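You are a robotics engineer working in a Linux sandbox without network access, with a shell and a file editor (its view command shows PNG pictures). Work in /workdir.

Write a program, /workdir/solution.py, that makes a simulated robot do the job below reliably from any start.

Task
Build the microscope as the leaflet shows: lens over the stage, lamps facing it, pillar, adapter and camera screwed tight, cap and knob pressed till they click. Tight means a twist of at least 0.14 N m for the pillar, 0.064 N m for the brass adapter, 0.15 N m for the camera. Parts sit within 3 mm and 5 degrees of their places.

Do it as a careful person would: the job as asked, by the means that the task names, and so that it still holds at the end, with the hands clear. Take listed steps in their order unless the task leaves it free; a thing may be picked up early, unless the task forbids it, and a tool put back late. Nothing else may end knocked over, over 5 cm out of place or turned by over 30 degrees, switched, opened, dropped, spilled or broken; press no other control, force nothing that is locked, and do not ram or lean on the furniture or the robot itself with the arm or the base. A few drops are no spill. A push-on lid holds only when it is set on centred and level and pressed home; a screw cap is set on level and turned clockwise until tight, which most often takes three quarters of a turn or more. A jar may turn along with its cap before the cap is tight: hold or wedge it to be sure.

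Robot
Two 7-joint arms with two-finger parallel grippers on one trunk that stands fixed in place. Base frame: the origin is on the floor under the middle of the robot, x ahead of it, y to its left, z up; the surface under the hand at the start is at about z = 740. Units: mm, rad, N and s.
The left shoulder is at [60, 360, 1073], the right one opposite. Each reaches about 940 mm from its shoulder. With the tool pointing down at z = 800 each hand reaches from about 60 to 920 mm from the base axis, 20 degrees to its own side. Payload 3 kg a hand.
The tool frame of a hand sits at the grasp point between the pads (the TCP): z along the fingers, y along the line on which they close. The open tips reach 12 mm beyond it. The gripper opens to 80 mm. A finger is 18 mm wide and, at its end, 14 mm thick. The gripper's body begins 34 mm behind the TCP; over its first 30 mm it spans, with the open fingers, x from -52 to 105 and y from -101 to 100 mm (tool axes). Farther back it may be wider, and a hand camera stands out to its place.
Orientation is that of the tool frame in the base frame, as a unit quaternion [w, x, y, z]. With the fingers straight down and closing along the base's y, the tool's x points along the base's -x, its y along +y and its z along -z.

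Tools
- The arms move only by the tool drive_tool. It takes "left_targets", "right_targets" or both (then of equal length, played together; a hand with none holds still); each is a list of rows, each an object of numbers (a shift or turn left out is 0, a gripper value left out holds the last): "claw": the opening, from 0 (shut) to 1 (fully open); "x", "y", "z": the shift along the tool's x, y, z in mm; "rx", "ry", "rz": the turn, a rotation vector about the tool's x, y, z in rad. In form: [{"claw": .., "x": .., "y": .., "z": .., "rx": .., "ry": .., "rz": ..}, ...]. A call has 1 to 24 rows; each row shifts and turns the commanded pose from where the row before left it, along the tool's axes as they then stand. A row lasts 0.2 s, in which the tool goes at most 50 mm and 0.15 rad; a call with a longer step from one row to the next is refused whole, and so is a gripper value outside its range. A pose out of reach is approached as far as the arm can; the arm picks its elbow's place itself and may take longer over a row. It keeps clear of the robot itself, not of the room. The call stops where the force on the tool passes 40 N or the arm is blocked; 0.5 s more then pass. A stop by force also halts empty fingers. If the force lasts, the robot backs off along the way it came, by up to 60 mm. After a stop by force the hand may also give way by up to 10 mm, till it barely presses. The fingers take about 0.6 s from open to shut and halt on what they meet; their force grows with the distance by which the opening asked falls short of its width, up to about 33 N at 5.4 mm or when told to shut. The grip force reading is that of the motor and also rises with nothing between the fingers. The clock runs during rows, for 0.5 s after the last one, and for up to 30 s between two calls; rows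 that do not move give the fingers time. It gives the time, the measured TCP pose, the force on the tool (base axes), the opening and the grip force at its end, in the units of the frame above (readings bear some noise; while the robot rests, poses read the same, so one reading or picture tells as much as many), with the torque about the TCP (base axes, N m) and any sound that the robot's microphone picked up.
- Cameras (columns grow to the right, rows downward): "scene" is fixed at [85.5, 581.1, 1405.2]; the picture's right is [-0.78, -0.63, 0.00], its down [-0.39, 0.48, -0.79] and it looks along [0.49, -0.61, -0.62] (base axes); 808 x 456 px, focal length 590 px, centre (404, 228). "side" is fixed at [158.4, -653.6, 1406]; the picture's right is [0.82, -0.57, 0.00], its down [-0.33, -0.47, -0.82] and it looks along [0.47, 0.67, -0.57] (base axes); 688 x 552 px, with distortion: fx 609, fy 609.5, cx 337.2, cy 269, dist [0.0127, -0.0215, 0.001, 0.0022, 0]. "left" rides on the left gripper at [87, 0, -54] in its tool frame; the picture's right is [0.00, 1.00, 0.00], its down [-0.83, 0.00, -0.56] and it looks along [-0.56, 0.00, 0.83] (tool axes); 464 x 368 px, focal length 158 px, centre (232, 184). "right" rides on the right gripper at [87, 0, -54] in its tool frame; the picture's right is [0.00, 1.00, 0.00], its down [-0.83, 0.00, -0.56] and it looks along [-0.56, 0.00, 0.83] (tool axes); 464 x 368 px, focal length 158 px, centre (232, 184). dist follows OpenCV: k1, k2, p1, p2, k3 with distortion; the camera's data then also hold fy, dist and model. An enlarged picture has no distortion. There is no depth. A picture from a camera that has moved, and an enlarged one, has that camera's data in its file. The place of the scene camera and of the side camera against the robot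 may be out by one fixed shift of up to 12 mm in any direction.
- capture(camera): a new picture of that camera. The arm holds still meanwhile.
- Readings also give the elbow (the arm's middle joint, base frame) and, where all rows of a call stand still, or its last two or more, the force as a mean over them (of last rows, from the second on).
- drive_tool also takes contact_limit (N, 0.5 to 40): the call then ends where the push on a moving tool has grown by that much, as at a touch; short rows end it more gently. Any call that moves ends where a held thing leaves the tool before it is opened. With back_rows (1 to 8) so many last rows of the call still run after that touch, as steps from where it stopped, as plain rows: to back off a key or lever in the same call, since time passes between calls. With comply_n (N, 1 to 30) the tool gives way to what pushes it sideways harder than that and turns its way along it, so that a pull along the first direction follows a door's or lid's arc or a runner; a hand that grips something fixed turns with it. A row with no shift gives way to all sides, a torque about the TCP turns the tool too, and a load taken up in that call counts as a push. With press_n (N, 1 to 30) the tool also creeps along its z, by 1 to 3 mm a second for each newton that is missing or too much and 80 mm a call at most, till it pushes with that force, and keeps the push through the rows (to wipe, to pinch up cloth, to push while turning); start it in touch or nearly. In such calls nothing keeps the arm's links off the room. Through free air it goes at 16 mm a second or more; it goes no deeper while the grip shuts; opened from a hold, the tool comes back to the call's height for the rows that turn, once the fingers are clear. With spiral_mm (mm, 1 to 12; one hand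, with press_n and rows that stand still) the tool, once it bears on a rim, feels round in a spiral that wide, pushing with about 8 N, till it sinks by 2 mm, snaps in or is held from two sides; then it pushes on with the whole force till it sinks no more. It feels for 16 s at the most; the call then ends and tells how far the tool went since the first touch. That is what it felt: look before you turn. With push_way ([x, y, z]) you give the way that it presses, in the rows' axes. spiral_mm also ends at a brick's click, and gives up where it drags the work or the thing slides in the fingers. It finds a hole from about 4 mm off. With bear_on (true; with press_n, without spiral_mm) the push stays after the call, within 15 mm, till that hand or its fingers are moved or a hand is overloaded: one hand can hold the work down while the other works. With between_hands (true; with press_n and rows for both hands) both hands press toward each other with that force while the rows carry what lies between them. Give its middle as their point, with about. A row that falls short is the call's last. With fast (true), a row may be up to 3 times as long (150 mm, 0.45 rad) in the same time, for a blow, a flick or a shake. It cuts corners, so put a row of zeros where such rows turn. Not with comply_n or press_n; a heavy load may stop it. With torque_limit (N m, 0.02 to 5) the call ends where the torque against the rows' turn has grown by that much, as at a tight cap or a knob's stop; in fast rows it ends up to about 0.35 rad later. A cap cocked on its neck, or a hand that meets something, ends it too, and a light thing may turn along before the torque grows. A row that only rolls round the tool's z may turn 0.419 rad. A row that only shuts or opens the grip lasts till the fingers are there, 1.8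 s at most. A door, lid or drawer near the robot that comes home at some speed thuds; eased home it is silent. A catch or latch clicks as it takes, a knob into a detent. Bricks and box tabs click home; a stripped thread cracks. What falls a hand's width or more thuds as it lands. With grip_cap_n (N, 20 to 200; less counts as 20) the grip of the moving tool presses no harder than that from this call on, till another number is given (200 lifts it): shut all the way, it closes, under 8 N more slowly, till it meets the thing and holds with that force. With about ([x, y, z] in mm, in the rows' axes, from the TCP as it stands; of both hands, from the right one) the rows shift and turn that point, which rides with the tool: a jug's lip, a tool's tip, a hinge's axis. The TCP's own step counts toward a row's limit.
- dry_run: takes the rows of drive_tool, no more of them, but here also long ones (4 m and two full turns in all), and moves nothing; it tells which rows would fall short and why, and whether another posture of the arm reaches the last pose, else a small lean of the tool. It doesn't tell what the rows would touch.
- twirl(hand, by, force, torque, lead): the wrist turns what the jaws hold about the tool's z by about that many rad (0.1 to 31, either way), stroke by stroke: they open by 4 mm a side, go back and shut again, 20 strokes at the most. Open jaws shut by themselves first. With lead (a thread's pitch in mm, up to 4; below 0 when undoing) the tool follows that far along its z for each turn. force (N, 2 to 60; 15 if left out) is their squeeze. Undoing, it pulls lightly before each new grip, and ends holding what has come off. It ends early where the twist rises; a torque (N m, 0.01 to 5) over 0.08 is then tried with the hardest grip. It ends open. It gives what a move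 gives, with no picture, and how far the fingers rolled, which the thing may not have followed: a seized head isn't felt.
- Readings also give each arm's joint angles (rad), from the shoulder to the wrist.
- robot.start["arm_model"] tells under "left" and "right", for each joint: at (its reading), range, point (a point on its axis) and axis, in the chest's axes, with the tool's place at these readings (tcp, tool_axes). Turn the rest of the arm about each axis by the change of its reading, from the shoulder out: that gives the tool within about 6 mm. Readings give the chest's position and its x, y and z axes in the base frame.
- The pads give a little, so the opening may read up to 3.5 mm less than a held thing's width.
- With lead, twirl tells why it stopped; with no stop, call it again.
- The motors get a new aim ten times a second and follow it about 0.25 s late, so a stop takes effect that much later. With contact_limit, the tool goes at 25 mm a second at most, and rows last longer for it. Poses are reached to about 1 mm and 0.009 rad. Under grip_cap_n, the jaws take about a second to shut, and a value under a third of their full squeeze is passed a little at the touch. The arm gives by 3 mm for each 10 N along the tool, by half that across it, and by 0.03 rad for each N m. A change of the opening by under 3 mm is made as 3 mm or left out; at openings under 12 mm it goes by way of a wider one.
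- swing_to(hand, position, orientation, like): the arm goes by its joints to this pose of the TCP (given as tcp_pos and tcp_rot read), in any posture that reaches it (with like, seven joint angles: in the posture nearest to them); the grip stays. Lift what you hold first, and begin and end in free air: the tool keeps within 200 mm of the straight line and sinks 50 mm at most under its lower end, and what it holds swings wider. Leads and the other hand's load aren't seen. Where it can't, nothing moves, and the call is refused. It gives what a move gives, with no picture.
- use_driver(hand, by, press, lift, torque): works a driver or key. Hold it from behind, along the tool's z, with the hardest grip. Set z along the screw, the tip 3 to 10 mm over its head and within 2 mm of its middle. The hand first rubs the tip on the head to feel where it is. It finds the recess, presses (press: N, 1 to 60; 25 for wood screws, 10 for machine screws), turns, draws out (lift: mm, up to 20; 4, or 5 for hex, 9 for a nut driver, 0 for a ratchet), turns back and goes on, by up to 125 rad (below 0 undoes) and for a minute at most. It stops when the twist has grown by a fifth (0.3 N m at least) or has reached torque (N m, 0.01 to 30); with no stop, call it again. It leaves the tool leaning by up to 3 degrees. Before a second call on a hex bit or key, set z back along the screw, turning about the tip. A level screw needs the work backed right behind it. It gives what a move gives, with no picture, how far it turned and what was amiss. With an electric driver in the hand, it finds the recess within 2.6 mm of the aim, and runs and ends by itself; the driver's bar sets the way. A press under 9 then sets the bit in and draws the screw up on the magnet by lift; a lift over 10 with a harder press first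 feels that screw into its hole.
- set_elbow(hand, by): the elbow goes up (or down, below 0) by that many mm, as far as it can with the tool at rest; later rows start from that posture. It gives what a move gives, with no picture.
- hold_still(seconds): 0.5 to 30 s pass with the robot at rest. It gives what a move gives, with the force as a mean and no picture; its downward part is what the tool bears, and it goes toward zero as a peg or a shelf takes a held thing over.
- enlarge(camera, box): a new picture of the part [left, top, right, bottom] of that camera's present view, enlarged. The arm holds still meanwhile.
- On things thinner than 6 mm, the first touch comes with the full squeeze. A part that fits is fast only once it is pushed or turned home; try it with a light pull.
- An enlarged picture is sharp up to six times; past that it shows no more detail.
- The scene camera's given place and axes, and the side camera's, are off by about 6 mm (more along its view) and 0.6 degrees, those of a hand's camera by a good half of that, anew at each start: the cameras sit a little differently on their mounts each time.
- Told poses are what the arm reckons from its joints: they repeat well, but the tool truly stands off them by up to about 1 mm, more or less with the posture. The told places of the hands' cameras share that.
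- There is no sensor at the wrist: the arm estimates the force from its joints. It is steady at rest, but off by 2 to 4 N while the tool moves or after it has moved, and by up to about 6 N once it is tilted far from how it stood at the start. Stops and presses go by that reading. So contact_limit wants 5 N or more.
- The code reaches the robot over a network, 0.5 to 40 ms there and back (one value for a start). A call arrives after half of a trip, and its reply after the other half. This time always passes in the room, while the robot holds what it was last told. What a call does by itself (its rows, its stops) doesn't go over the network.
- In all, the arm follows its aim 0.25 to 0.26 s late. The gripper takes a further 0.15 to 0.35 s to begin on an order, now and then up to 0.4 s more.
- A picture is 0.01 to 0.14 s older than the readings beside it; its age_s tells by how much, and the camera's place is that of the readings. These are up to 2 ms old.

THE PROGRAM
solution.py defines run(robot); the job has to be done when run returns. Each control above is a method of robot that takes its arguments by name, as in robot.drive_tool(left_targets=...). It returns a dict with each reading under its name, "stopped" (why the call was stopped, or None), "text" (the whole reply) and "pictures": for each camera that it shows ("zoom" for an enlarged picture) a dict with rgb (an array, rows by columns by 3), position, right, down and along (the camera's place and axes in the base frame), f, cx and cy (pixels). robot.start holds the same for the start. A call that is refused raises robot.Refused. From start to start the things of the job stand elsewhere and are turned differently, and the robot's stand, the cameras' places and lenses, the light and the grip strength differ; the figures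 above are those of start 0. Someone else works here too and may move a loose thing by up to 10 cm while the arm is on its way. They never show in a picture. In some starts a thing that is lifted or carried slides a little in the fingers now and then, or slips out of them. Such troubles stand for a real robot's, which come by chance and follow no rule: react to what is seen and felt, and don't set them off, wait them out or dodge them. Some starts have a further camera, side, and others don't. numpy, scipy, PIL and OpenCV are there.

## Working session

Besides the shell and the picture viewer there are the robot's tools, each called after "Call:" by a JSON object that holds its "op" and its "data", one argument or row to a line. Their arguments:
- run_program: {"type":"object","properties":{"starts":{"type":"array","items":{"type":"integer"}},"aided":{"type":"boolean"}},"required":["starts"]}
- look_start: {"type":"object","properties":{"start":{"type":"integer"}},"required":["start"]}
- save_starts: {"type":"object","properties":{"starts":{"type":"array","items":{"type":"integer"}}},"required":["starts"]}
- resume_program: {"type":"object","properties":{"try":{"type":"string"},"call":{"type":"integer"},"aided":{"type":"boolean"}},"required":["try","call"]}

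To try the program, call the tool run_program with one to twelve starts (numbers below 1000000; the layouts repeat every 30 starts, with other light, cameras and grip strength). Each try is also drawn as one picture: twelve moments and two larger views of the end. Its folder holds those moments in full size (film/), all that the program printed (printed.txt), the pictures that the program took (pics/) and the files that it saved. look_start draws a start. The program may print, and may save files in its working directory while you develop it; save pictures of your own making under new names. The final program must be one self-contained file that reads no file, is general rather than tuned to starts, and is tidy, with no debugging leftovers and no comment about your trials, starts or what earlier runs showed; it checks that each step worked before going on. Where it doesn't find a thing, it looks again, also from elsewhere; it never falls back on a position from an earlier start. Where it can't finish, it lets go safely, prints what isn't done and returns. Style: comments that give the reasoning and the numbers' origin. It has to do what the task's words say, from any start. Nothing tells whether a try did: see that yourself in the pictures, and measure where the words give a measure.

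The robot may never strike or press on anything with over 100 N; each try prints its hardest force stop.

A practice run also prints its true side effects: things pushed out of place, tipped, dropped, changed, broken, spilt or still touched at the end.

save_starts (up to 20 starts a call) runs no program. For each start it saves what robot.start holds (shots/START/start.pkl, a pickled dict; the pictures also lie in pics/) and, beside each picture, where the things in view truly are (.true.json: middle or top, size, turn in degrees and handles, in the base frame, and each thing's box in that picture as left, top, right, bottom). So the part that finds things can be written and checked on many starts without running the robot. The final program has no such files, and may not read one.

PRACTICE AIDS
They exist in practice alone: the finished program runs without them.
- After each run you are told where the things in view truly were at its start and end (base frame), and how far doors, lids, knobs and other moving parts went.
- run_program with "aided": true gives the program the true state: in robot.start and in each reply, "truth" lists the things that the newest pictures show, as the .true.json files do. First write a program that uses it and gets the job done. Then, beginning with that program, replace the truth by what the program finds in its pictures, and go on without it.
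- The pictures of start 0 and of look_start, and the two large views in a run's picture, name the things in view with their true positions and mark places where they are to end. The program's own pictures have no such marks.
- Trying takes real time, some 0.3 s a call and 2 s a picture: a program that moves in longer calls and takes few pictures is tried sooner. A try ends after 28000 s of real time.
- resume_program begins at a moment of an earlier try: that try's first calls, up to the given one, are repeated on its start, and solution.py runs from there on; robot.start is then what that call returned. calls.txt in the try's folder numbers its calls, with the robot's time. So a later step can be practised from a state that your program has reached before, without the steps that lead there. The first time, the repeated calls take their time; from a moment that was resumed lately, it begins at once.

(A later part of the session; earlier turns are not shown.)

```bash
cd /workdir && cat src/a_geom.py src/b_solids.py src/c_parts.py
```

```text
import functools
import heapq
import itertools
import math
import re

import cv2
import numpy as np
from scipy.spatial.transform import Rotation

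# ----------------------------------------------------------------------------
# Geometry. Poses are 4 x 4 matrices; lengths are mm, angles rad unless named.
# ----------------------------------------------------------------------------

X, Y, Z = np.eye(3)
DEG = math.pi / 180


def unit(v):
    v = np.asarray(v, float)
    return v / np.maximum(np.linalg.norm(v, axis=-1, keepdims=True), 1e-12)


def turn(vector):
    """Rotation matrix of a rotation vector."""
    return cv2.Rodrigues(np.asarray(vector, float))[0]


def turn_vector(matrix):
    return Rotation.from_matrix(matrix).as_rotvec()


def pose(position=(0, 0, 0), rotation=None):
    out = np.eye(4)
    out[:3, 3] = position
    if rotation is not None:
        out[:3, :3] = rotation
    return out


def inverse(t):
    return pose(-t[:3, :3].T @ t[:3, 3], t[:3, :3].T)


def apply(t, points):
    return np.asarray(points, float) @ t[:3, :3].T + t[:3, 3]


def shifted(t, shift):
    """The pose moved by a vector given in the base's axes."""
    return pose(t[:3, 3] + shift, t[:3, :3])


def angle_between(a, b):
    return math.acos(float(np.clip(unit(a) @ unit(b), -1, 1)))


def shortest_turn(a, b):
    """The least rotation that takes direction a to direction b."""
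    axis = np.cross(a, b)
    if np.linalg.norm(axis) < 1e-9:
        axis = np.cross(a, X if abs(unit(a)[0]) < 0.9 else Y)
    return turn(unit(axis) * angle_between(a, b))


def wrap(angle, period=2 * math.pi):
    return (angle + period / 2) % period - period / 2


def heading(v):
    return math.atan2(v[1], v[0])


def pose_gap(a, b):
    """Distance and angle between two poses."""
    return (float(np.linalg.norm(a[:3, 3] - b[:3, 3])),
            float(np.linalg.norm(turn_vector(a[:3, :3].T @ b[:3, :3]))))
# ----------------------------------------------------------------------------
# Solids. One description of each part serves the picture search (coloured
# surface points), the fine fit (edges) and the clearance checks (distance).
# ----------------------------------------------------------------------------

SKIN = 0.25  # solids are shrunk by this for sight lines, so that they don't hide their own edges
HOUSING = 20.0  # sight lines end this far from the camera, outside its own housing


def slab(origin, ray, low, high):
    """Stretch of each ray (0 at the origin, 1 at its end) between two parallel planes."""
    ray = np.where(np.abs(ray) < 1e-9, 1e-9, ray)
    a, b = (low - origin) / ray, (high - origin) / ray
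    return np.minimum(a, b), np.maximum(a, b)


def circle(count):
    a = (np.arange(count) + 0.5) * 2 * math.pi / count
    return np.stack([np.cos(a), np.sin(a), 0 * a], 1)


def spread(low, high, step):
    count = max(1, round((high - low) / step))
    return low + (np.arange(count) + 0.5) * (high - low) / count


def ticks(low, high, step):
    return np.linspace(low, high, math.ceil((high - low) / step) + 1)


def edge_rows(point, tangent, normal_a, normal_b, fillet):
    """Edge samples as rows: point, tangent, the two faces' normals, fillet radius.

    Of a rounded edge the fillet's centre line is kept, from which the outline
    follows for any direction of view.
    """
    point, tangent, normal_a, normal_b = np.broadcast_arrays(point, tangent, normal_a, normal_b)
    return np.column_stack([point - fillet * (normal_a + normal_b), tangent, normal_a, normal_b,
                            np.full(len(point), float(fillet))])


class Cylinder:
    """A cylinder along its frame's z; with a bore, a tube."""

    def __init__(self, diameter, z0, z1, colour, bore=0.0, fillet=0.0, frame=None, top=None):
        self.r, self.z0, self.z1, self.bore = diameter / 2, z0, z1, bore / 2
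        self.colour, self.top, self.fillet = colour, top or colour, fillet
        self.frame = np.eye(4) if frame is None else frame
        self.back = inverse(self.frame)

    def edges(self, eye, step):
        rows = []
        for radius, side, fillet in ((self.r, 1, self.fillet), (self.bore, -1, 0.0)):
            if radius:
                out = circle(max(16, round(2 * math.pi * round(radius) / step)))
                for z, face in ((self.z0, -Z), (self.z1, Z)):
                    rows.append(edge_rows(out * radius + z * Z, np.cross(Z, out), side * out, face, fillet))
        reach = math.hypot(eye[0], eye[1])
        if reach > self.r * 1.05:
            z = spread(0, 1, step / max(1, round(self.z1 - self.z0)))
            z = self.z0 + self.fillet + z * (self.z1 - self.z0 - 2 * self.fillet)
            for side in (1, -1):
                a = heading(eye) + side * math.acos(self.r / reach)
                out = np.array([math.cos(a), math.sin(a), 0])
                lean = 0.01 * unit([eye[0], eye[1], 0])
                rows.append(edge_rows(out * self.r + z[:, None] * Z, Z, out + lean, out - lean, 0.0))
        return np.vstack(rows)

    def entry(self, origin, ray):
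        """Where along each ray (0 to 1) it enters the solid; infinite where it doesn't."""
        t0, t1 = slab(origin[:, 2], ray[:, 2], self.z0 + SKIN, self.z1 - SKIN)
        o, d = origin[:, :2], ray[:, :2]
        a = np.maximum((d * d).sum(1), 1e-9)
        b = (o * d).sum(1) / a
        radius = self.r - SKIN - 0.3 * self.fillet
        root = b * b - ((o * o).sum(1) - radius ** 2) / a
        half = np.sqrt(np.maximum(root, 0))
        t0 = np.maximum(np.maximum(t0, -b - half), 0)
        t1 = np.minimum(np.minimum(t1, -b + half), 1)
        hit = (root > 0) & (t1 > t0)
        if self.bore:
            widest = np.maximum(np.linalg.norm(o + t0[:, None] * d, axis=1),
                                np.linalg.norm(o + t1[:, None] * d, axis=1))
            hit &= widest > self.bore + SKIN
        return np.where(hit, t0, np.inf)

    def distance(self, p):
        radial = np.hypot(p[..., 0], p[..., 1])
        a = np.maximum(radial - self.r, self.bore - radial) if self.bore else radial - self.r
        b = np.maximum(self.z0 - p[..., 2], p[..., 2] - self.z1)
        return np.hypot(np.maximum(a, 0), np.maximum(b, 0)) + np.minimum(np.maximum(a, b), 0)

    def surface(self, step):
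        """Patches as (points, normals, area of each, colour)."""
        out = circle(max(8, round(2 * math.pi * self.r / step)))
        z = spread(self.z0, self.z1, step)
        side = (out[None] * self.r + z[:, None, None] * Z).reshape(-1, 3)
        patches = [(side, np.tile(out, (len(z), 1)),
                    2 * math.pi * self.r * (self.z1 - self.z0) / len(side), self.colour)]
        ring = np.vstack([circle(max(4, round(2 * math.pi * r / step))) * r
                          for r in spread(self.bore, self.r, step)])
        area = math.pi * (self.r ** 2 - self.bore ** 2) / len(ring)
        for z, face, colour in ((self.z0, -Z, self.colour), (self.z1, Z, self.top)):
            patches.append((ring + z * Z, np.tile(face, (len(ring), 1)), area, colour))
        return patches

    def shell(self, step):
        """Points on the surface, the rims among them."""
        out = circle(max(8, round(2 * math.pi * self.r / step)))
        return (out[None] * self.r + ticks(self.z0, self.z1, step)[:, None, None] * Z).reshape(-1, 3)


class Box:
    """A box given by its spans; with a hole, a square tube along z."""

    def __init__(self, xs, ys, zs, colour, fillet=0.0, hole=0.0, corner=0.0, frame=None):
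        spans = np.array([xs, ys, zs], float)
        self.half = (spans[:, 1] - spans[:, 0]) / 2
        self.colour, self.fillet, self.hole, self.corner = colour, fillet, hole / 2, corner
        self.frame = (np.eye(4) if frame is None else frame) @ pose(spans.mean(1))
        self.back = inverse(self.frame)

    def edges(self, eye, step):
        rows, axes = [], np.eye(3)
        for k in range(3):
            if k == 2 and self.corner:
                continue
            i, j = (k + 1) % 3, (k + 2) % 3
            length = self.half[k] - max(self.fillet, self.corner)
            along = spread(-1, 1, step / max(1, round(length)))[:, None] * length * axes[k]
            for a in (axes[i], -axes[i]):
                for b in (axes[j], -axes[j]):
                    rows.append(edge_rows(along + (a + b) * self.half, axes[k], a, b, self.fillet))
        if self.hole:
            for out in (X, Y, -X, -Y):
                along = spread(-0.8, 0.8, 0.4)[:, None] * self.hole * np.cross(Z, out)
                rows.append(edge_rows(along + out * self.hole + self.half[2] * Z, np.cross(Z, out), -out, Z, 0.0))
        return np.vstack(rows)

    def entry(self, origin, ray):
        half = self.half - SKIN - 0.3 * self.fillet
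        t0, t1 = slab(origin.T, ray.T, -half[:, None], half[:, None])
        t0, t1 = functools.reduce(np.maximum, t0, 0.0), functools.reduce(np.minimum, t1, 1.0)
        return np.where(t1 > t0, t0, np.inf)

    def distance(self, p):
        d = np.abs(p) - self.half
        return np.linalg.norm(np.maximum(d, 0), axis=-1) + np.minimum(d.max(-1), 0)

    def surface(self, step):
        patches, axes = [], np.eye(3)
        for k in range(3):
            i, j = (k + 1) % 3, (k + 2) % 3
            grid = (spread(-self.half[i], self.half[i], step)[:, None, None] * axes[i]
                    + spread(-self.half[j], self.half[j], step)[None, :, None] * axes[j]).reshape(-1, 3)
            area = 4 * self.half[i] * self.half[j] / len(grid)
            for face in (axes[k], -axes[k]):
                patches.append((grid + face * self.half, np.tile(face, (len(grid), 1)), area, self.colour))
        return patches

    def shell(self, step):
        """Points on the surface, the edges and corners among them."""
        grid = np.stack(np.meshgrid(*[ticks(-h, h, step) for h in self.half]), -1).reshape(-1, 3)
        return grid[self.distance(grid) > -1e-6]


class Model:
    """A rigid body made of solids. Marks are circles (centre, diameter) on its top or, at z = 0, its underside."""

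    def __init__(self, solids, marks=(), round_=False, alike=()):
        self.solids, self.marks, self.round = solids, marks, round_
        self.alike = [np.eye(3), *alike]  # turns about its middle after which it looks the same
        size = max(float(np.ptp(s.shell(100.0), axis=0).max()) for s in solids)
        self.shell = np.vstack([apply(s.frame, s.shell(max(6.0, size / 25))) for s in solids])
        self.low, self.high = self.shell.min(0), self.shell.max(0)
        self.middle = (self.low + self.high) / 2
        self.radius = float(np.linalg.norm(self.shell - self.middle, axis=1).max())

    def distance(self, points):
        return np.min([s.distance(apply(s.back, points)) for s in self.solids], axis=0)

    def hides(self, points, eye):
        return np.isfinite(self.entries(points, eye - points - HOUSING * unit(eye - points))).any(0)

    def entries(self, origins, rays):
        return np.array([s.entry(apply(s.back, origins), rays @ s.frame[:3, :3]) for s in self.solids])

    def twist(self, a, b):
        """The angle between two attitudes, as far as it shows."""
        if self.round:
            return min(angle_between(a[:, 2], b @ same[:, 2]) for same in self.alike)
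        return math.acos(min(1.0, max(np.trace(a.T @ b @ same) - 1 for same in self.alike) / 2 + 1e-9))

    def samples(self):
        """Some 200 patches of the outer surface: points, normals, areas and colours."""
        step = math.sqrt(sum(len(p) * a for s in self.solids for p, _, a, _ in s.surface(self.radius)) / 220)
        patches = [(apply(s.frame, p), n @ s.frame[:3, :3].T, np.full(len(p), a), np.full(len(p), c))
                   for s in self.solids for p, n, a, c in s.surface(step)]
        columns = [np.concatenate(column) for column in zip(*patches)]
        outer = self.distance(columns[0] + 0.3 * columns[1]) > 0.1
        return [column[outer] for column in columns]

    def edges(self, eye, step):
        """Edge samples for an eye: points, tangents, which of them show, and which are outline."""
        rows = []
        for s in self.solids:
            e = s.edges(apply(s.back, eye), step)
            e[:, :12] = (e[:, :12].reshape(-1, 3) @ s.frame[:3, :3].T).reshape(-1, 12)
            e[:, :3] += s.frame[:3, 3]
            rows.append(e)
        for centre, diameter in self.marks:
            out = circle(max(12, round(math.pi * round(diameter) / step)))
            face = Z if centre[2] else -Z
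            rows.append(edge_rows(out * diameter / 2 + centre, np.cross(Z, out), face, face, 0.0))
        e = np.vstack(rows)
        point, tangent, a, b, fillet = e[:, :3], e[:, 3:6], e[:, 6:9], e[:, 9:12], e[:, 12]
        sight = unit(eye - point)
        faces_a, faces_b = (a * sight).sum(1) > 0, (b * sight).sum(1) > 0
        outline = faces_a != faces_b
        across = unit(np.cross(tangent, sight))
        across *= np.sign((across * (a + b)).sum(1))[:, None]
        point = point + fillet[:, None] * np.where(outline[:, None], across, unit(a + b))
        # Inside the outline a rounded edge is only a soft shade and can't be measured.
        shows = (outline | (faces_a & (fillet < 0.7))) & ~self.hides(point, eye)
        return point, tangent, shows, outline


class Thing:
    """A model at a pose in the base frame; the pose is None while it is not known."""

    def __init__(self, name, model, at=None, margin=0.0):
        self.name, self.model, self.pose, self.margin = name, model, at, margin

    @property
    def middle(self):
        return apply(self.pose, self.model.middle)

    def distance(self, points, horizon):
        """Distance of each point less the thing's margin; exact only up to the horizon."""
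        local = apply(inverse(self.pose), points)
        out = np.maximum(self.model.low - local, local - self.model.high).max(-1)
        near = out < horizon
        if near.any():
            out[near] = self.model.distance(local[near])
        return out - self.margin


def hidden(points, eye, things):
    """Which points are out of the eye's sight behind any of the things."""
    out = np.zeros(len(points), bool)
    ray = points - eye
    for thing in things:
        share = np.clip(ray @ (thing.middle - eye) / (ray * ray).sum(1), 0, 1)
        near = ~out & (np.linalg.norm(eye + share[:, None] * ray - thing.middle, axis=1) < thing.model.radius + 1)
        if near.any():
            back = inverse(thing.pose)
            out[near] = thing.model.hides(apply(back, points[near]), apply(back, eye))
    return out
# ----------------------------------------------------------------------------
# The kit, the bench and the hand. Sizes were measured in enlarged pictures from
# the hand cameras. A part's origin is the middle of its underside, z its axis
# as it is built in. The foot's origin is the middle of the stage on its top
# face, with x toward the pillar.
# ----------------------------------------------------------------------------

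# LIGHT is white, grey and bare metal alike; MIXED is print and clutter of any colour.
BLACK, LIGHT, RED, GOLD, BLUE, BOARD, MAT, MIXED = range(8)

BOARD_TOP, TABLE_TOP = -16.0, -24.0  # in the foot's frame
PILLAR_X, SOCKET_Y, SHAFT = 90.0, 60.0, (-48.5, 54.0)
RING_TOP = 15.5  # of the focus arm's big ring, on which the lens hangs by its collar
ACROSS = turn(X * 90 * DEG)

FOOT = Model(
    [Box((-67, 123), (-75, 75), (-16, 0), LIGHT, fillet=1.0, corner=10),
     Cylinder(37.7, 0, 4, BLACK, fillet=0.5, frame=pose((PILLAR_X, 0, 0))),
     Cylinder(10, 3, 15.6, LIGHT, fillet=0.8, frame=pose((PILLAR_X, 0, 0))),
     Cylinder(5.9, 0, 11, LIGHT, fillet=1.0, frame=pose((*SHAFT, 0)))]
    + [Box((-11, 11), (y - 11, y + 11), (0, 15), BLACK, fillet=0.4, hole=10.8) for y in (SOCKET_Y, -SOCKET_Y)],
    marks=[((0, 0, 0.01), 59)])
# The work board with the disc's pedestal, its lettering, the sleeve's peg, the knob's pin and two lamp holders.
WORK_BOARD = Model(
    [Box((-137, 163), (-310, 310), (TABLE_TOP, BOARD_TOP), BOARD),
     Cylinder(40, BOARD_TOP, BOARD_TOP + 8, BOARD, frame=pose((-87, 140, 0))),
     Box((-129, -110), (-88, 88), (TABLE_TOP, BOARD_TOP + 0.05), MIXED),
     Cylinder(25, BOARD_TOP, BOARD_TOP + 11, BOARD, frame=pose((113, 215, 0))),
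     Cylinder(7, BOARD_TOP, BOARD_TOP + 10, BOARD, frame=pose((-100, 240, 0)))]
    + [Box((-98, -76), (y - 11, y + 11), (BOARD_TOP, BOARD_TOP + 15), BOARD) for y in (-135, -215)])
# The table with the grey underlay and, to the right, the leads, plugs and phones that have nothing to do with the job.
TABLE = Model(
    [Box((-180, 480), (-1100, 428), (-60, TABLE_TOP), MAT),
     Box((-152, 226), (-230, 168), (-60, TABLE_TOP + 0.05), MIXED),
     Box((68, 262), (-1100, -352), (-60, TABLE_TOP + 4), MIXED),
     Box((222, 262), (-1100, -361), (-60, TABLE_TOP + 8), MIXED),
     Box((305, 480), (-1100, -345), (-60, TABLE_TOP + 70), MIXED)])
# An A3 sheet that leans back; its origin is the middle of its lower edge.
LEAN = pose((0, 0, 4), turn(Y * 29 * DEG))
LEAFLET = Model([Box((0, 1.5), (-210, 210), (0, 297), MIXED, frame=LEAN)])
# What the searches for the foot and the leaflet match: each with the ground around it.
FOOT_ON_BOARD = Model(FOOT.solids + WORK_BOARD.solids[:1])
LEAFLET_ON_MAT = Model([Box((0, 1), (-210, 210), (0, 45), LIGHT, frame=LEAN), Box((-22, 0), (-210, 210), (-1, 0), MAT),
                        Box((-22, 20), (-250, -215), (-1, 0), MAT), Box((-22, 20), (215, 250), (-1, 0), MAT)])

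DISC = Model([Cylinder(58, 0, 11, BLACK, fillet=0.8)], [((0, 0, 11), 50), ((0, 0, 11), 28)], round_=True)
KNOB = Model([Cylinder(21.7, 0, 16.8, BLACK, fillet=0.8), Cylinder(16, 16.6, 17, LIGHT)], round_=True)
PILLAR = Model([Cylinder(25, 0, 170, LIGHT, fillet=1.0), Cylinder(16, 169, 178, LIGHT, fillet=1.0)], round_=True)
SLEEVE = Model([Cylinder(36, 0, 70, BLACK, bore=25.9, fillet=0.5)], round_=True, alike=[turn(X * math.pi)])
CAP = Model([Cylinder(30, 0, 14, RED, fillet=1.6)], [((0, 0, 0), 16.4)], round_=True)
LENS = Model([Cylinder(39.8, 0, 55, BLACK, fillet=0.8), Cylinder(50, 55, 67, LIGHT, fillet=0.6),
              Cylinder(25, 67, 73, LIGHT), Cylinder(20, 72.7, 73.1, BLACK)], round_=True)
ADAPTER = Model([Cylinder(34, 0, 30, GOLD, fillet=0.8), Cylinder(25, 30, 36, GOLD)],
                [((0, 0, 36), 18), ((0, 0, 0), 25.5)], round_=True)
CAMERA = Model([Box((-22, 22), (-22, 22), (10, 46), BLUE, fillet=2.5), Cylinder(34, 0, 10, BLACK, fillet=0.5)],
               [((8, -8, 46), 6.8), ((-8, -8, 46), 6.8), ((10.3, 9.6, 46), 7.1)],
               alike=[turn(Z * k * 90 * DEG) for k in (1, 2, 3)])
# The lamp's head looks along its x and down.
LAMP = Model([Box((-8.75, 8.75), (-8.75, 8.75), (13.5, 61), BLACK, fillet=1.5),
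              Box((-4.9, 4.9), (-4.9, 4.9), (0, 13.5), LIGHT),
              Cylinder(17, -19, 0, LIGHT, fillet=0.3, frame=pose((19.6, 0, 42.3), turn(Y * 124.6 * DEG)))])
# The focus arm's origin is under its collar; the big ring lies toward -x.
FOCUS_ARM = Model([Cylinder(42, 0, 33.5, LIGHT, bore=26, fillet=0.6),
                   Cylinder(56, 0, RING_TOP, LIGHT, bore=41, fillet=0.6, frame=pose((-PILLAR_X, 0, 0))),
                   Box((-47.5, -15), (-13, 13), (0, 30), LIGHT, fillet=1.5),
                   Box((-67, -40), (-13, 13), (0, 14), LIGHT, fillet=0.5),
                   Cylinder(21.5, -26, 26, BLACK, fillet=0.6, frame=pose((-36, 0, 16), ACROSS))])

FULL_OPENING = 80.0
TIP = 12.0  # how far the fingers reach beyond the TCP
EYE = np.array([87.0, 0.0, -54.0])  # the hand camera in the tool frame


@functools.lru_cache(maxsize=None)
def hand_shape(opening):
    """The hand in the tool frame: its model, and points on it, each with the room that it wants around it.

    The pads are known exactly and have to go close to things; the farther back a piece, the rougher its shape.
    """
    def fingers(xs, inner, outer, zs):
        return [Box(xs, sorted((side * (opening / 2 + inner), side * (opening / 2 + outer))), zs, LIGHT)
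                for side in (1, -1)]

    stalk = pose((30, 0, -95), turn(Y * 65 * DEG))
    pieces = [(fingers((-9, 9), 0, 14, (-7, TIP)), 4.5, 0.0),
              (fingers((-10, 10), 1, 18, (-22, -7)) + fingers((-10.5, 10.5), 3, 21, (-34, -22)), 8, 0.5),
              ([Box((-18, 18), (-102, 102), (-112, -34), LIGHT), Box((-52, -18), (-16, 16), (-82, -45), LIGHT),
                Box((75, 112), (-12, 12), (-83, -50), BLACK), Cylinder(18, 0, 56, BLACK, frame=stalk)], 13, 3.0),
              ([Cylinder(62, -112, -92, LIGHT), Cylinder(90, -200, -107, LIGHT),
                Box((-35, 35), (-92, 0), (-158, -112), LIGHT), Box((-12, 12), (0, 105), (-127, -112), LIGHT)], 20, 6.0)]
    shells = [(apply(s.frame, s.shell(step)), room) for solids, step, room in pieces for s in solids]
    return (Model([s for solids, _, _ in pieces for s in solids]), np.vstack([p for p, _ in shells]),
            np.concatenate([np.full(len(p), room) for p, room in shells]))


def tool_axes(yaw, tilt=0.0):
    """Fingers down. At yaw 0 they close along y with the camera on the robot's side; tilt lowers the camera."""
    return turn(Z * yaw) @ np.diag([-1.0, 1.0, -1.0]) @ turn(-Y * tilt)
```

```bash
cd /workdir && cat src/d_vision.py src/e_arm.py
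```

```text
# ----------------------------------------------------------------------------
# Pictures
# ----------------------------------------------------------------------------

# The materials as Gaussians in log(red / green), log(blue / green) and log(brightness against the white foot):
# colour, mean, spread. Glossy black and bare metal mirror the blue board, and the board has deep shadows.
MATERIALS = [
    (BOARD, (-0.56, 0.40, -0.38), (0.05, 0.035, 0.22)), (MAT, (-0.48, -0.16, -0.65), (0.06, 0.045, 0.3)),
    (BOARD, (-0.53, 0.40, -0.95), (0.08, 0.055, 0.3)),
    (BLACK, (-0.04, 0.06, -1.50), (0.06, 0.06, 0.33)), (BLACK, (-0.20, 0.15, -1.70), (0.12, 0.12, 0.28)),
    (LIGHT, (-0.01, 0.02, -0.25), (0.045, 0.05, 0.3)), (LIGHT, (-0.20, 0.16, -0.35), (0.11, 0.1, 0.22)),
    (BLUE, (-0.70, 0.73, -0.55), (0.22, 0.11, 0.35)), (BLUE, (-0.42, 0.55, -0.45), (0.08, 0.08, 0.3)),
    (RED, (1.05, -0.05, -0.40), (0.25, 0.12, 0.45)), (RED, (0.60, 0.12, -0.90), (0.25, 0.13, 0.4)),
    (GOLD, (0.12, -1.08, -0.60), (0.2, 0.25, 0.6))]


def camera_pose(picture):
    axes = np.column_stack([picture["right"], picture["down"], picture["along"]])
    return pose(picture["position"], Rotation.from_matrix(axes).as_matrix())


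class View:
    """A hand camera's picture, with the arms as they stood when it was taken."""

    def __init__(self, picture, hand):
        self.hand, self.told, self.rgb = hand, camera_pose(picture), picture["rgb"]
        self.f, self.centre = picture["f"], np.array([picture["cx"], picture["cy"]]) - 0.5
        self.size = np.array(self.rgb.shape[1::-1])
        self.arms = hand.body() + hand.other.body()
        self.smooth = cv2.GaussianBlur(self.rgb.astype(np.float32), (0, 0), 0.9)
        self.layers = {}

    @property
    def pose(self):
        return self.told @ self.hand.mount

    @property
    def eye(self):
        return self.pose[:3, 3]

    def project(self, points):
        """Pixels and depths."""
        local = apply(inverse(self.pose), points)
        depth = np.maximum(local[..., 2:], 1.0)
        return self.centre + self.f * local[..., :2] / depth, depth[..., 0]

    def inside(self, pixels, border=0):
        return ((pixels > border) & (pixels < self.size - 1 - border)).all(-1)

    def chances(self):
        """For every second pixel, the chance of each colour. The board and the mat serve as grey cards."""
        logs = np.log(self.smooth[::2, ::2] + 3.5)
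        hues = np.dstack([logs[..., 0] - logs[..., 1], logs[..., 2] - logs[..., 1], logs.max(2)])
        cards = [hues - np.float32(mean) for _, mean, _ in MATERIALS[:2]]
        cards = np.vstack([card[np.hypot(card[..., 0], card[..., 1]) < 0.15] for card in cards])
        if len(cards) > 0.05 * hues[..., 0].size:
            self.hand.cast = np.median(cards, axis=0)
        likelihoods = np.zeros((MIXED, *hues.shape[:2]), np.float32)
        for colour, mean, spread in MATERIALS:
            offs = (hues - np.float32(self.hand.cast + mean)) / np.float32(spread)
            likelihoods[colour] += np.exp(-0.5 * np.einsum("ijk,ijk->ij", offs, offs)) / np.prod(spread)
        chances = likelihoods / (likelihoods.sum(0) + 1.0)  # 1 stands for all the colours that are none of these
        chances[[BLACK, LIGHT]] += 0.15 * chances[[LIGHT, BLACK]]  # glare makes black light, and shade white dark
        return chances

    def _layer(self, thing):
        """The thing's distance and colour along the ray of every fourth pixel; kept while it stays in place."""
        if thing not in self.layers or not np.array_equal(self.layers[thing][0], thing.pose):
            grid = np.dstack(np.meshgrid(*[np.arange(0, n, 4) for n in self.size]))
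            back = inverse(thing.pose)
            rays = unit(np.dstack([(grid - self.centre) / self.f, np.ones(grid.shape[:2])]))
            rays, eye = rays @ (back @ self.pose)[:3, :3].T, apply(back, self.eye)
            near = np.linalg.norm(np.cross(rays, thing.model.middle - eye), axis=2) < thing.model.radius
            entries = thing.model.entries(eye + HOUSING * rays[near], 2000 * rays[near])
            distance, colour = np.full(near.shape, np.inf, np.float32), np.full(near.shape, MIXED)
            distance[near] = HOUSING + 2000 * entries.min(0)
            colour[near] = np.array([solid.colour for solid in thing.model.solids])[entries.argmin(0)]
            self.layers[thing] = thing.pose.copy(), distance, colour
        return self.layers[thing][1:]

    def gains(self, scenery):
        """For every second pixel: how much better each colour explains it than the scenery does (a log ratio),
        and how far the scenery is. Where an arm is in the way, that distance is 0."""
        def grown(mask, by):
            mask = cv2.resize(mask.astype(np.uint8), self.chances.shape[:0:-1], interpolation=cv2.INTER_NEAREST)
            return cv2.dilate(mask, np.ones((by, by), np.uint8))

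        arms = np.min([self._layer(thing)[0] for thing in self.arms], axis=0)
        distance, explained = np.full(arms.shape, np.inf, np.float32), 0.25
        if scenery:
            distances, colours = map(np.array, zip(*map(self._layer, scenery)))
            distance, colours = distances.min(0), np.take_along_axis(colours, distances.argmin(0)[None], 0)[0]
            rivals = [*self.chances, np.maximum(self.chances[LIGHT], 0.2)]
            explained = np.max([grown(colours == colour, 3) * rival for colour, rival in enumerate(rivals)], axis=0)
        distance = cv2.resize(distance, self.chances.shape[:0:-1], interpolation=cv2.INTER_NEAREST)
        distance[grown(arms < 140, 7) > 0] = 0  # the own fingers, blurred and only roughly modelled
        distance[grown(np.isfinite(arms) & (arms >= 140), 1) > 0] = 0
        return np.log((self.chances + 0.05) / (explained + 0.05)).astype(np.float32), distance

    def edges_near(self, thing, scenery, reach):
        """For the thing's edges in sight, the picture's edges within reach (mm) of them.

        Gives the points; for each the direction in which a shift shows, the gap in mm
        along it, and how clear the edge is (0 to 1); and which points are outline.
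        """
        step = max(1.5, thing.model.radius / 25)
        points, tangents, shows, outline = thing.model.edges(apply(inverse(thing.pose), self.eye), step)
        points, tangents = apply(thing.pose, points), tangents @ thing.pose[:3, :3].T
        pixels, depth = self.project(points)
        shows &= self.inside(pixels, 4)
        shows[shows] = ~hidden(points[shows], self.eye, [t for t in scenery + self.arms if t is not thing])
        points, pixels, scale = points[shows], pixels[shows], self.f / depth[shows]
        if not len(points):
            return points, points, scale, scale, outline[shows]
        along = unit(self.project(points + 0.1 * tangents[shows])[0] - pixels)
        across = along[:, ::-1] * [-1, 1]
        half = int(np.clip(math.ceil(reach * np.median(scale)), 2, 40))
        offsets = np.arange(-half - 2, half + 3)
        grid = (pixels[:, None, None] + np.arange(-2, 3)[:, None, None] * along[:, None, None]
                + offsets[:, None] * across[:, None, None]).astype(np.float32).reshape(len(points), -1, 2)
        profile = cv2.remap(self.smooth, grid, None, cv2.INTER_LINEAR, borderMode=cv2.BORDER_REPLICATE)
        profile = profile.reshape(len(points), 5, -1, 3).mean(1)
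        slope = np.linalg.norm(profile[:, 2:] - profile[:, :-2], axis=2) / 2
        before, here, after = slope[:, :-2], slope[:, 1:-1], slope[:, 2:]
        # Grain grows with the brightness, so an edge is judged against that.
        level = here / (1.2 + 0.02 * profile[:, 2:-2].mean(2))
        merit = (here >= before) * (here >= after) * np.sqrt(np.minimum(level, 6))
        merit *= np.exp(-(offsets[2:-2] / half) ** 2)
        pick = np.arange(len(points)), merit.argmax(1)
        a, b, c = before[pick], here[pick], after[pick]
        found = pick[1] - half + np.clip(0.5 * (a - c) / np.minimum(a - 2 * b + c, -1e-6), -0.5, 0.5)
        clarity = np.clip((level[pick] - 0.6) / 1.4, 0, 1) * (merit[pick] > 0)
        ways = np.column_stack([across, -(across * (pixels - self.centre)).sum(1) / self.f]) @ self.pose[:3, :3].T
        return points, ways, found / scale, clarity, outline[shows]


POSTURE_ERROR = 0.5   # by how much an arm's told pose differs from posture to posture
EDGE_ERROR = 0.14     # of a thing's place in one picture; its samples are not independent


def fit_edges(thing, views, scenery, spread=(3, 3, 3, 0.15, 0.15, 0.15), reaches=(2.5, 1.8, 1.2, 0.9, 0.7), calibrate=False):
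    """Move the thing till its edges meet those in the views (Gauss-Newton with robust weights).

    The spread (three shifts, three turns) tells how far it is likely to be off. Each view may be shifted by its arm's
    error. With calibrate, the mounts of the cameras are found as well.
    """
    hands = sorted({view.hand for view in views}, key=lambda hand: hand.side) if calibrate else []
    sigmas = np.r_[spread, [POSTURE_ERROR] * 3 * len(views), np.repeat((4, 0.01) * len(hands), 3)]
    state, first = np.zeros(len(sigmas)), thing.pose
    mounts, middle = [hand.mount for hand in hands], thing.middle
    for reach in reaches:
        rows, gaps, weights = [], [], []
        for i, view in enumerate(views):
            shift, told = slice(6 + 3 * i, 9 + 3 * i), view.told
            view.told = shifted(told, state[shift])
            points, ways, gap, clarity, _ = view.edges_near(thing, scenery, reach)
            row = np.zeros((len(points), len(state)))
            row[:, :6], row[:, shift] = np.hstack([ways, np.cross(points - thing.middle, ways)]), -ways
            if calibrate:
                column = len(state) - 6 * (len(hands) - hands.index(view.hand))
                levers = np.cross(points - view.eye, ways)
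                row[:, column:column + 6] = -np.hstack([ways @ view.pose[:3, :3], levers @ view.pose[:3, :3]])
            view.told = told
            rows.append(row)
            gaps.append(gap)
            weights.append(clarity / max(len(points), 60) / EDGE_ERROR ** 2)
        rows, gaps, weights = np.vstack(rows), np.concatenate(gaps), np.concatenate(weights)
        step = np.zeros(len(state))
        for width in (1.0, 0.6, 0.45, 0.45):
            trust = weights / (1 + ((rows @ step - gaps) / (width * reach)) ** 2) ** 2
            step = np.linalg.solve(rows.T @ (rows * trust[:, None]) + np.diag(sigmas ** -2.0),
                                   rows.T @ (trust * gaps) - state / sigmas ** 2)
        state += step
        thing.pose = pose(middle + state[:3], turn(state[3:6])) @ shifted(first, -middle)
        for hand, mount, change in zip(hands, mounts, state[6 + 3 * len(views):].reshape(-1, 6)):
            hand.mount = mount @ pose(change[:3], turn(change[3:]))
    return float(trust.sum() * EDGE_ERROR ** 2 / len(views))


class Evidence:
    """What a set of views says about where a thing may be, given the rest of the scenery."""

    def __init__(self, views, scenery):
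        self.maps = {view: view.gains(scenery) for view in views}

    def _sample(self, view, points):
        """The points' pixels in the view's maps, whether they are in sight, and the ways to the eye."""
        pixels, depth = view.project(points)
        seen = view.inside(pixels, 1) & (depth > 1)
        column, row = np.moveaxis(np.where(seen[..., None], pixels / 2 + 0.5, 0).astype(int), -1, 0)
        rays = view.eye - points
        length = np.sqrt(np.einsum("...i,...i", rays, rays))
        return row, column, seen & (self.maps[view][1][row, column] > length - 12), rays / length[..., None]

    def at_points(self, points):
        """Each colour's mean gain over the views that see a point."""
        total, count = np.zeros((MIXED, *points.shape[:-1]), np.float32), np.full(points.shape[:-1], 0.7, np.float32)
        for view, (gains, _) in self.maps.items():
            row, column, seen, _ = self._sample(view, points)
            total += gains[:, row, column] * seen
            count += seen
        return total / count

    def judge(self, model, near):
        """A function that gives poses near the given one their merit: the mean gain over the model's outline
        and over the views that show it, scaled so that a full match on a plain ground is about 1."""
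        points, normals, areas, colours = model.samples
        shares = {view: self._sample(view, apply(near, points))[2].mean() for view in self.maps}
        views = {view: areas * ~model.hides(points + 0.5 * normals, apply(inverse(near), view.eye))
                 for view, share in shares.items() if share > 0.4 * max(shares.values())}
        full = 0.75 * areas.sum() * (0.3 + len(views))  # the mean outline is a quarter of the surface; the most gain is 3

        def merit(poses):
            rotations = poses[:, :3, :3].transpose(0, 2, 1)
            placed, facing, total = points @ rotations + poses[:, None, :3, 3], normals @ rotations, np.zeros(len(poses))
            for view, open_areas in views.items():
                row, column, seen, rays = self._sample(view, placed)
                gains = self.maps[view][0][colours, row, column]
                shown = open_areas * seen * np.maximum(np.einsum("...i,...i", facing, rays), 0)
                total += (shown * np.minimum(gains, 1.6 * gains)).sum(1)  # a wrong colour tells more than a right one
            return total / full

        return merit


def climb(score, start, middle, spread, random, rounds=6, crowd=90):
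    """The best pose near the start and its score (cross-entropy method). Spread: three shifts and three turns."""
    pivot = apply(start, middle)
    mean, spread, best = np.zeros(6), np.array(spread, float), (-math.inf, start)
    for _ in range(rounds):
        changes = mean + spread * np.vstack([np.zeros(6), random.normal(size=(crowd, 6))])
        poses = np.tile(np.eye(4), (len(changes), 1, 1))
        poses[:, :3, :3] = Rotation.from_rotvec(changes[:, 3:]).as_matrix() @ start[:3, :3]
        poses[:, :3, 3] = pivot + changes[:, :3] - poses[:, :3, :3] @ middle
        scores = score(poses)
        elite = np.argsort(-scores)[:crowd // 8]
        mean, spread = changes[elite].mean(0), 0.3 * spread + 0.7 * changes[elite].std(0)
        best = max(best, (scores[elite[0]], poses[elite[0]]), key=lambda entry: entry[0])
    return best


def sweep(evidence, model, attitudes, box, floor, step, count):
    """Try the model in each attitude all over a box (low and high x, y), resting on the floor, a function
    of points. Gives the poses that do best, no two alike."""
    points, _, areas, colours = model.samples
    border = math.ceil(model.radius / step) + 1
    xs, ys = (np.arange(low - border * step, high + (border + 1) * step, step) for low, high in zip(*box))
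    ground = np.dstack(np.meshgrid(xs, ys, indexing="ij"))
    ground = np.dstack([ground, floor(ground)])
    lifts = [np.append(a[:2] @ -model.middle, -(model.shell @ a[2]).min()) for a in attitudes]
    cells = [np.round((points @ a.T + lift) / step).astype(int) for a, lift in zip(attitudes, lifts)]
    levels = np.arange(max(cell[:, 2].max() for cell in cells) + 1) * step
    volume = evidence.at_points((ground + levels[:, None, None, None] * Z).astype(np.float32))
    nx, ny = len(xs) - 2 * border, len(ys) - 2 * border
    scores = np.zeros((len(attitudes), nx, ny), np.float32)
    for layer, cell in zip(scores, cells):
        for (i, j, k), area, colour in zip(cell + [border, border, 0], areas.tolist(), colours):
            layer += area * volume[colour, k, i:i + nx, j:j + ny]
    found = []
    for _ in range(count):
        a, i, j = np.unravel_index(scores.argmax(), scores.shape)
        found.append(pose(ground[i + border, j + border] + lifts[a], attitudes[a]))
        alike = [model.twist(attitudes[a], other) < 0.6 for other in attitudes]
        around = np.s_[max(i - border, 0):i + border, max(j - border, 0):j + border]
        scores[(alike, *around)] = -np.inf
        scores[(slice(None), *around)] *= 0.94  # so that other places get their turn, too
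    return found
# ----------------------------------------------------------------------------
# Arm kinematics, for many postures at once, from the robot's own arm model.
# ----------------------------------------------------------------------------

REST_POSTURE = np.array([0.15, 0.25, 0.1, 1.95, 0.0, 1.0, 0.0])  # elbow up, as the robot stands at the start
EASE = np.array([0.5, 0.3, 1.0, 0.1, 0.3, 0.3, 0.0])  # how much each joint is wanted near that posture
JOINT_MARGIN = 0.1  # kept from the joints' ends, where the robot starts to fall short of its rows
STRETCHED = 0.65    # elbow angle under which the arm is nearly straight and stops following


class Arm:
    def __init__(self, model, chest):
        self.at, self.limits = np.array(model["at"]), np.array(model["range"])
        self.points = apply(chest, model["point"])
        self.axes = unit(model["axis"]) @ chest[:3, :3].T
        self.tool = chest @ pose(model["tcp"], Rotation.from_matrix(np.transpose(model["tool_axes"])).as_matrix())
        self.cross = np.array([np.cross(np.eye(3), axis) for axis in self.axes])
        self.low, self.high = self.limits[:, 0] + JOINT_MARGIN, self.limits[:, 1] - JOINT_MARGIN
        self.low[3] = STRETCHED

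    def forward(self, q):
        """For rows of joint angles: the tool's poses, and each joint's point and axis."""
        rotation, shift = np.tile(np.eye(3), (len(q), 1, 1)), np.zeros((len(q), 3))
        points, axes = np.zeros((2, len(q), 7, 3))
        for i, k in enumerate(self.cross):
            points[:, i], axes[:, i] = rotation @ self.points[i] + shift, rotation @ self.axes[i]
            a = (q[:, i] - self.at[i])[:, None, None]
            rotation = rotation @ (np.eye(3) + np.sin(a) * k + (1 - np.cos(a)) * (k @ k))
            shift = points[:, i] - rotation @ self.points[i]
        tools = np.tile(np.eye(4), (len(q), 1, 1))
        tools[:, :3, :3], tools[:, :3, 3] = rotation @ self.tool[:3, :3], rotation @ self.tool[:3, 3] + shift
        return tools, points, axes

    def _step(self, q, goals, pull):
        """One least-squares step toward the goals (in metres and rad), and the error before it."""
        tools, points, axes = self.forward(q)
        jacobian = np.concatenate([np.cross(axes, tools[:, None, :3, 3] - points) / 400, axes], 2)
        error = np.hstack([(goals[:, :3, 3] - tools[:, :3, 3]) / 400,
                           turn_vector(goals[:, :3, :3] @ tools[:, :3, :3].transpose(0, 2, 1))])
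        wanted = error - np.einsum("nij,ni->nj", jacobian, pull)
        gram = jacobian.transpose(0, 2, 1) @ jacobian + 1e-3 * np.eye(6)
        step = pull + (jacobian @ np.linalg.solve(gram, wanted[..., None]))[..., 0]
        return step / np.maximum(1, np.abs(step).max(1, keepdims=True) / 0.5), np.linalg.norm(error, axis=1)

    def solve(self, goals):
        """For each goal a list of postures that reach it, the most relaxed first."""
        rolls = (0.0, 1.3, -1.3)  # of the forearm: tools that point sideways need it turned
        goals = np.repeat(np.asarray(goals), len(rolls), 0)
        q = np.tile(REST_POSTURE, (len(goals), 1))
        q[:, 4] = np.tile(rolls, len(goals) // len(rolls))
        tools, _, axes = self.forward(q)
        swung = np.cross(tools[:, :3, 0], goals[:, :3, 0]) + np.cross(tools[:, :3, 1], goals[:, :3, 1])
        kept = (tools[:, :3, :2] * goals[:, :3, :2]).sum((1, 2))
        q[:, 6] += np.arctan2((swung * axes[:, 6]).sum(1), kept)
        for i in range(26):
            pull = (REST_POSTURE - q) * EASE * (0.25 if i < 20 else 0)
            step, error = self._step(q, goals, pull)
            q += step
            q[:, :6] = np.clip(q[:, :6], self.low[:6], self.high[:6])
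        q[:, 6] = (q[:, 6] - self.low[6]) % (2 * math.pi) + self.low[6]
        good = (error < 2e-3) & (q[:, 6] < self.high[6])
        out = []
        for rows, fits in zip(q.reshape(-1, len(rolls), 7), good.reshape(-1, len(rolls))):
            rows = sorted(rows[fits], key=self.strain)
            out.append([r for i, r in enumerate(rows) if all(np.abs(r - o).max() > 0.2 for o in rows[:i])])
        return out

    def strain(self, q):
        """Grows with the distance from the rest posture and toward the joints' ends."""
        room = np.minimum(q - self.low, self.high - q)
        return float(0.1 * (EASE * (q - REST_POSTURE) ** 2).sum() + (np.maximum(0.35 - room, 0) / 0.35).sum())

    def follow(self, q, goals):
        """The postures in which the robot passes the poses by rows (it moves its joints least), or None."""
        out = []
        for goal in goals:
            for _ in range(12):
                step, error = self._step(q[None], goal[None], np.zeros((1, 7)))
                if error[0] < 1e-3:
                    break
                q = np.clip(q + step[0], self.low - JOINT_MARGIN / 2, self.high + JOINT_MARGIN / 2)
            else:
                return None
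            out.append(q)
        return np.array(out)

    def links(self, q):
        """Balls that cover the arm from the middle of the upper arm to the wrist: centres for each row, and radii."""
        _, points, _ = self.forward(q)
        shoulder, elbow, wrist, flange = points[:, 0], points[:, 3], points[:, 4], points[:, 6]
        centres = ([shoulder + s * (elbow - shoulder) for s in (0.5, 0.75)]
                   + [elbow + s * (wrist - elbow) for s in (0, 0.2, 0.4, 0.6, 0.8, 1)] + [flange])
        return np.stack(centres, 1), np.array([80, 80, 85, 80, 80, 85, 90, 85, 65.0])
```

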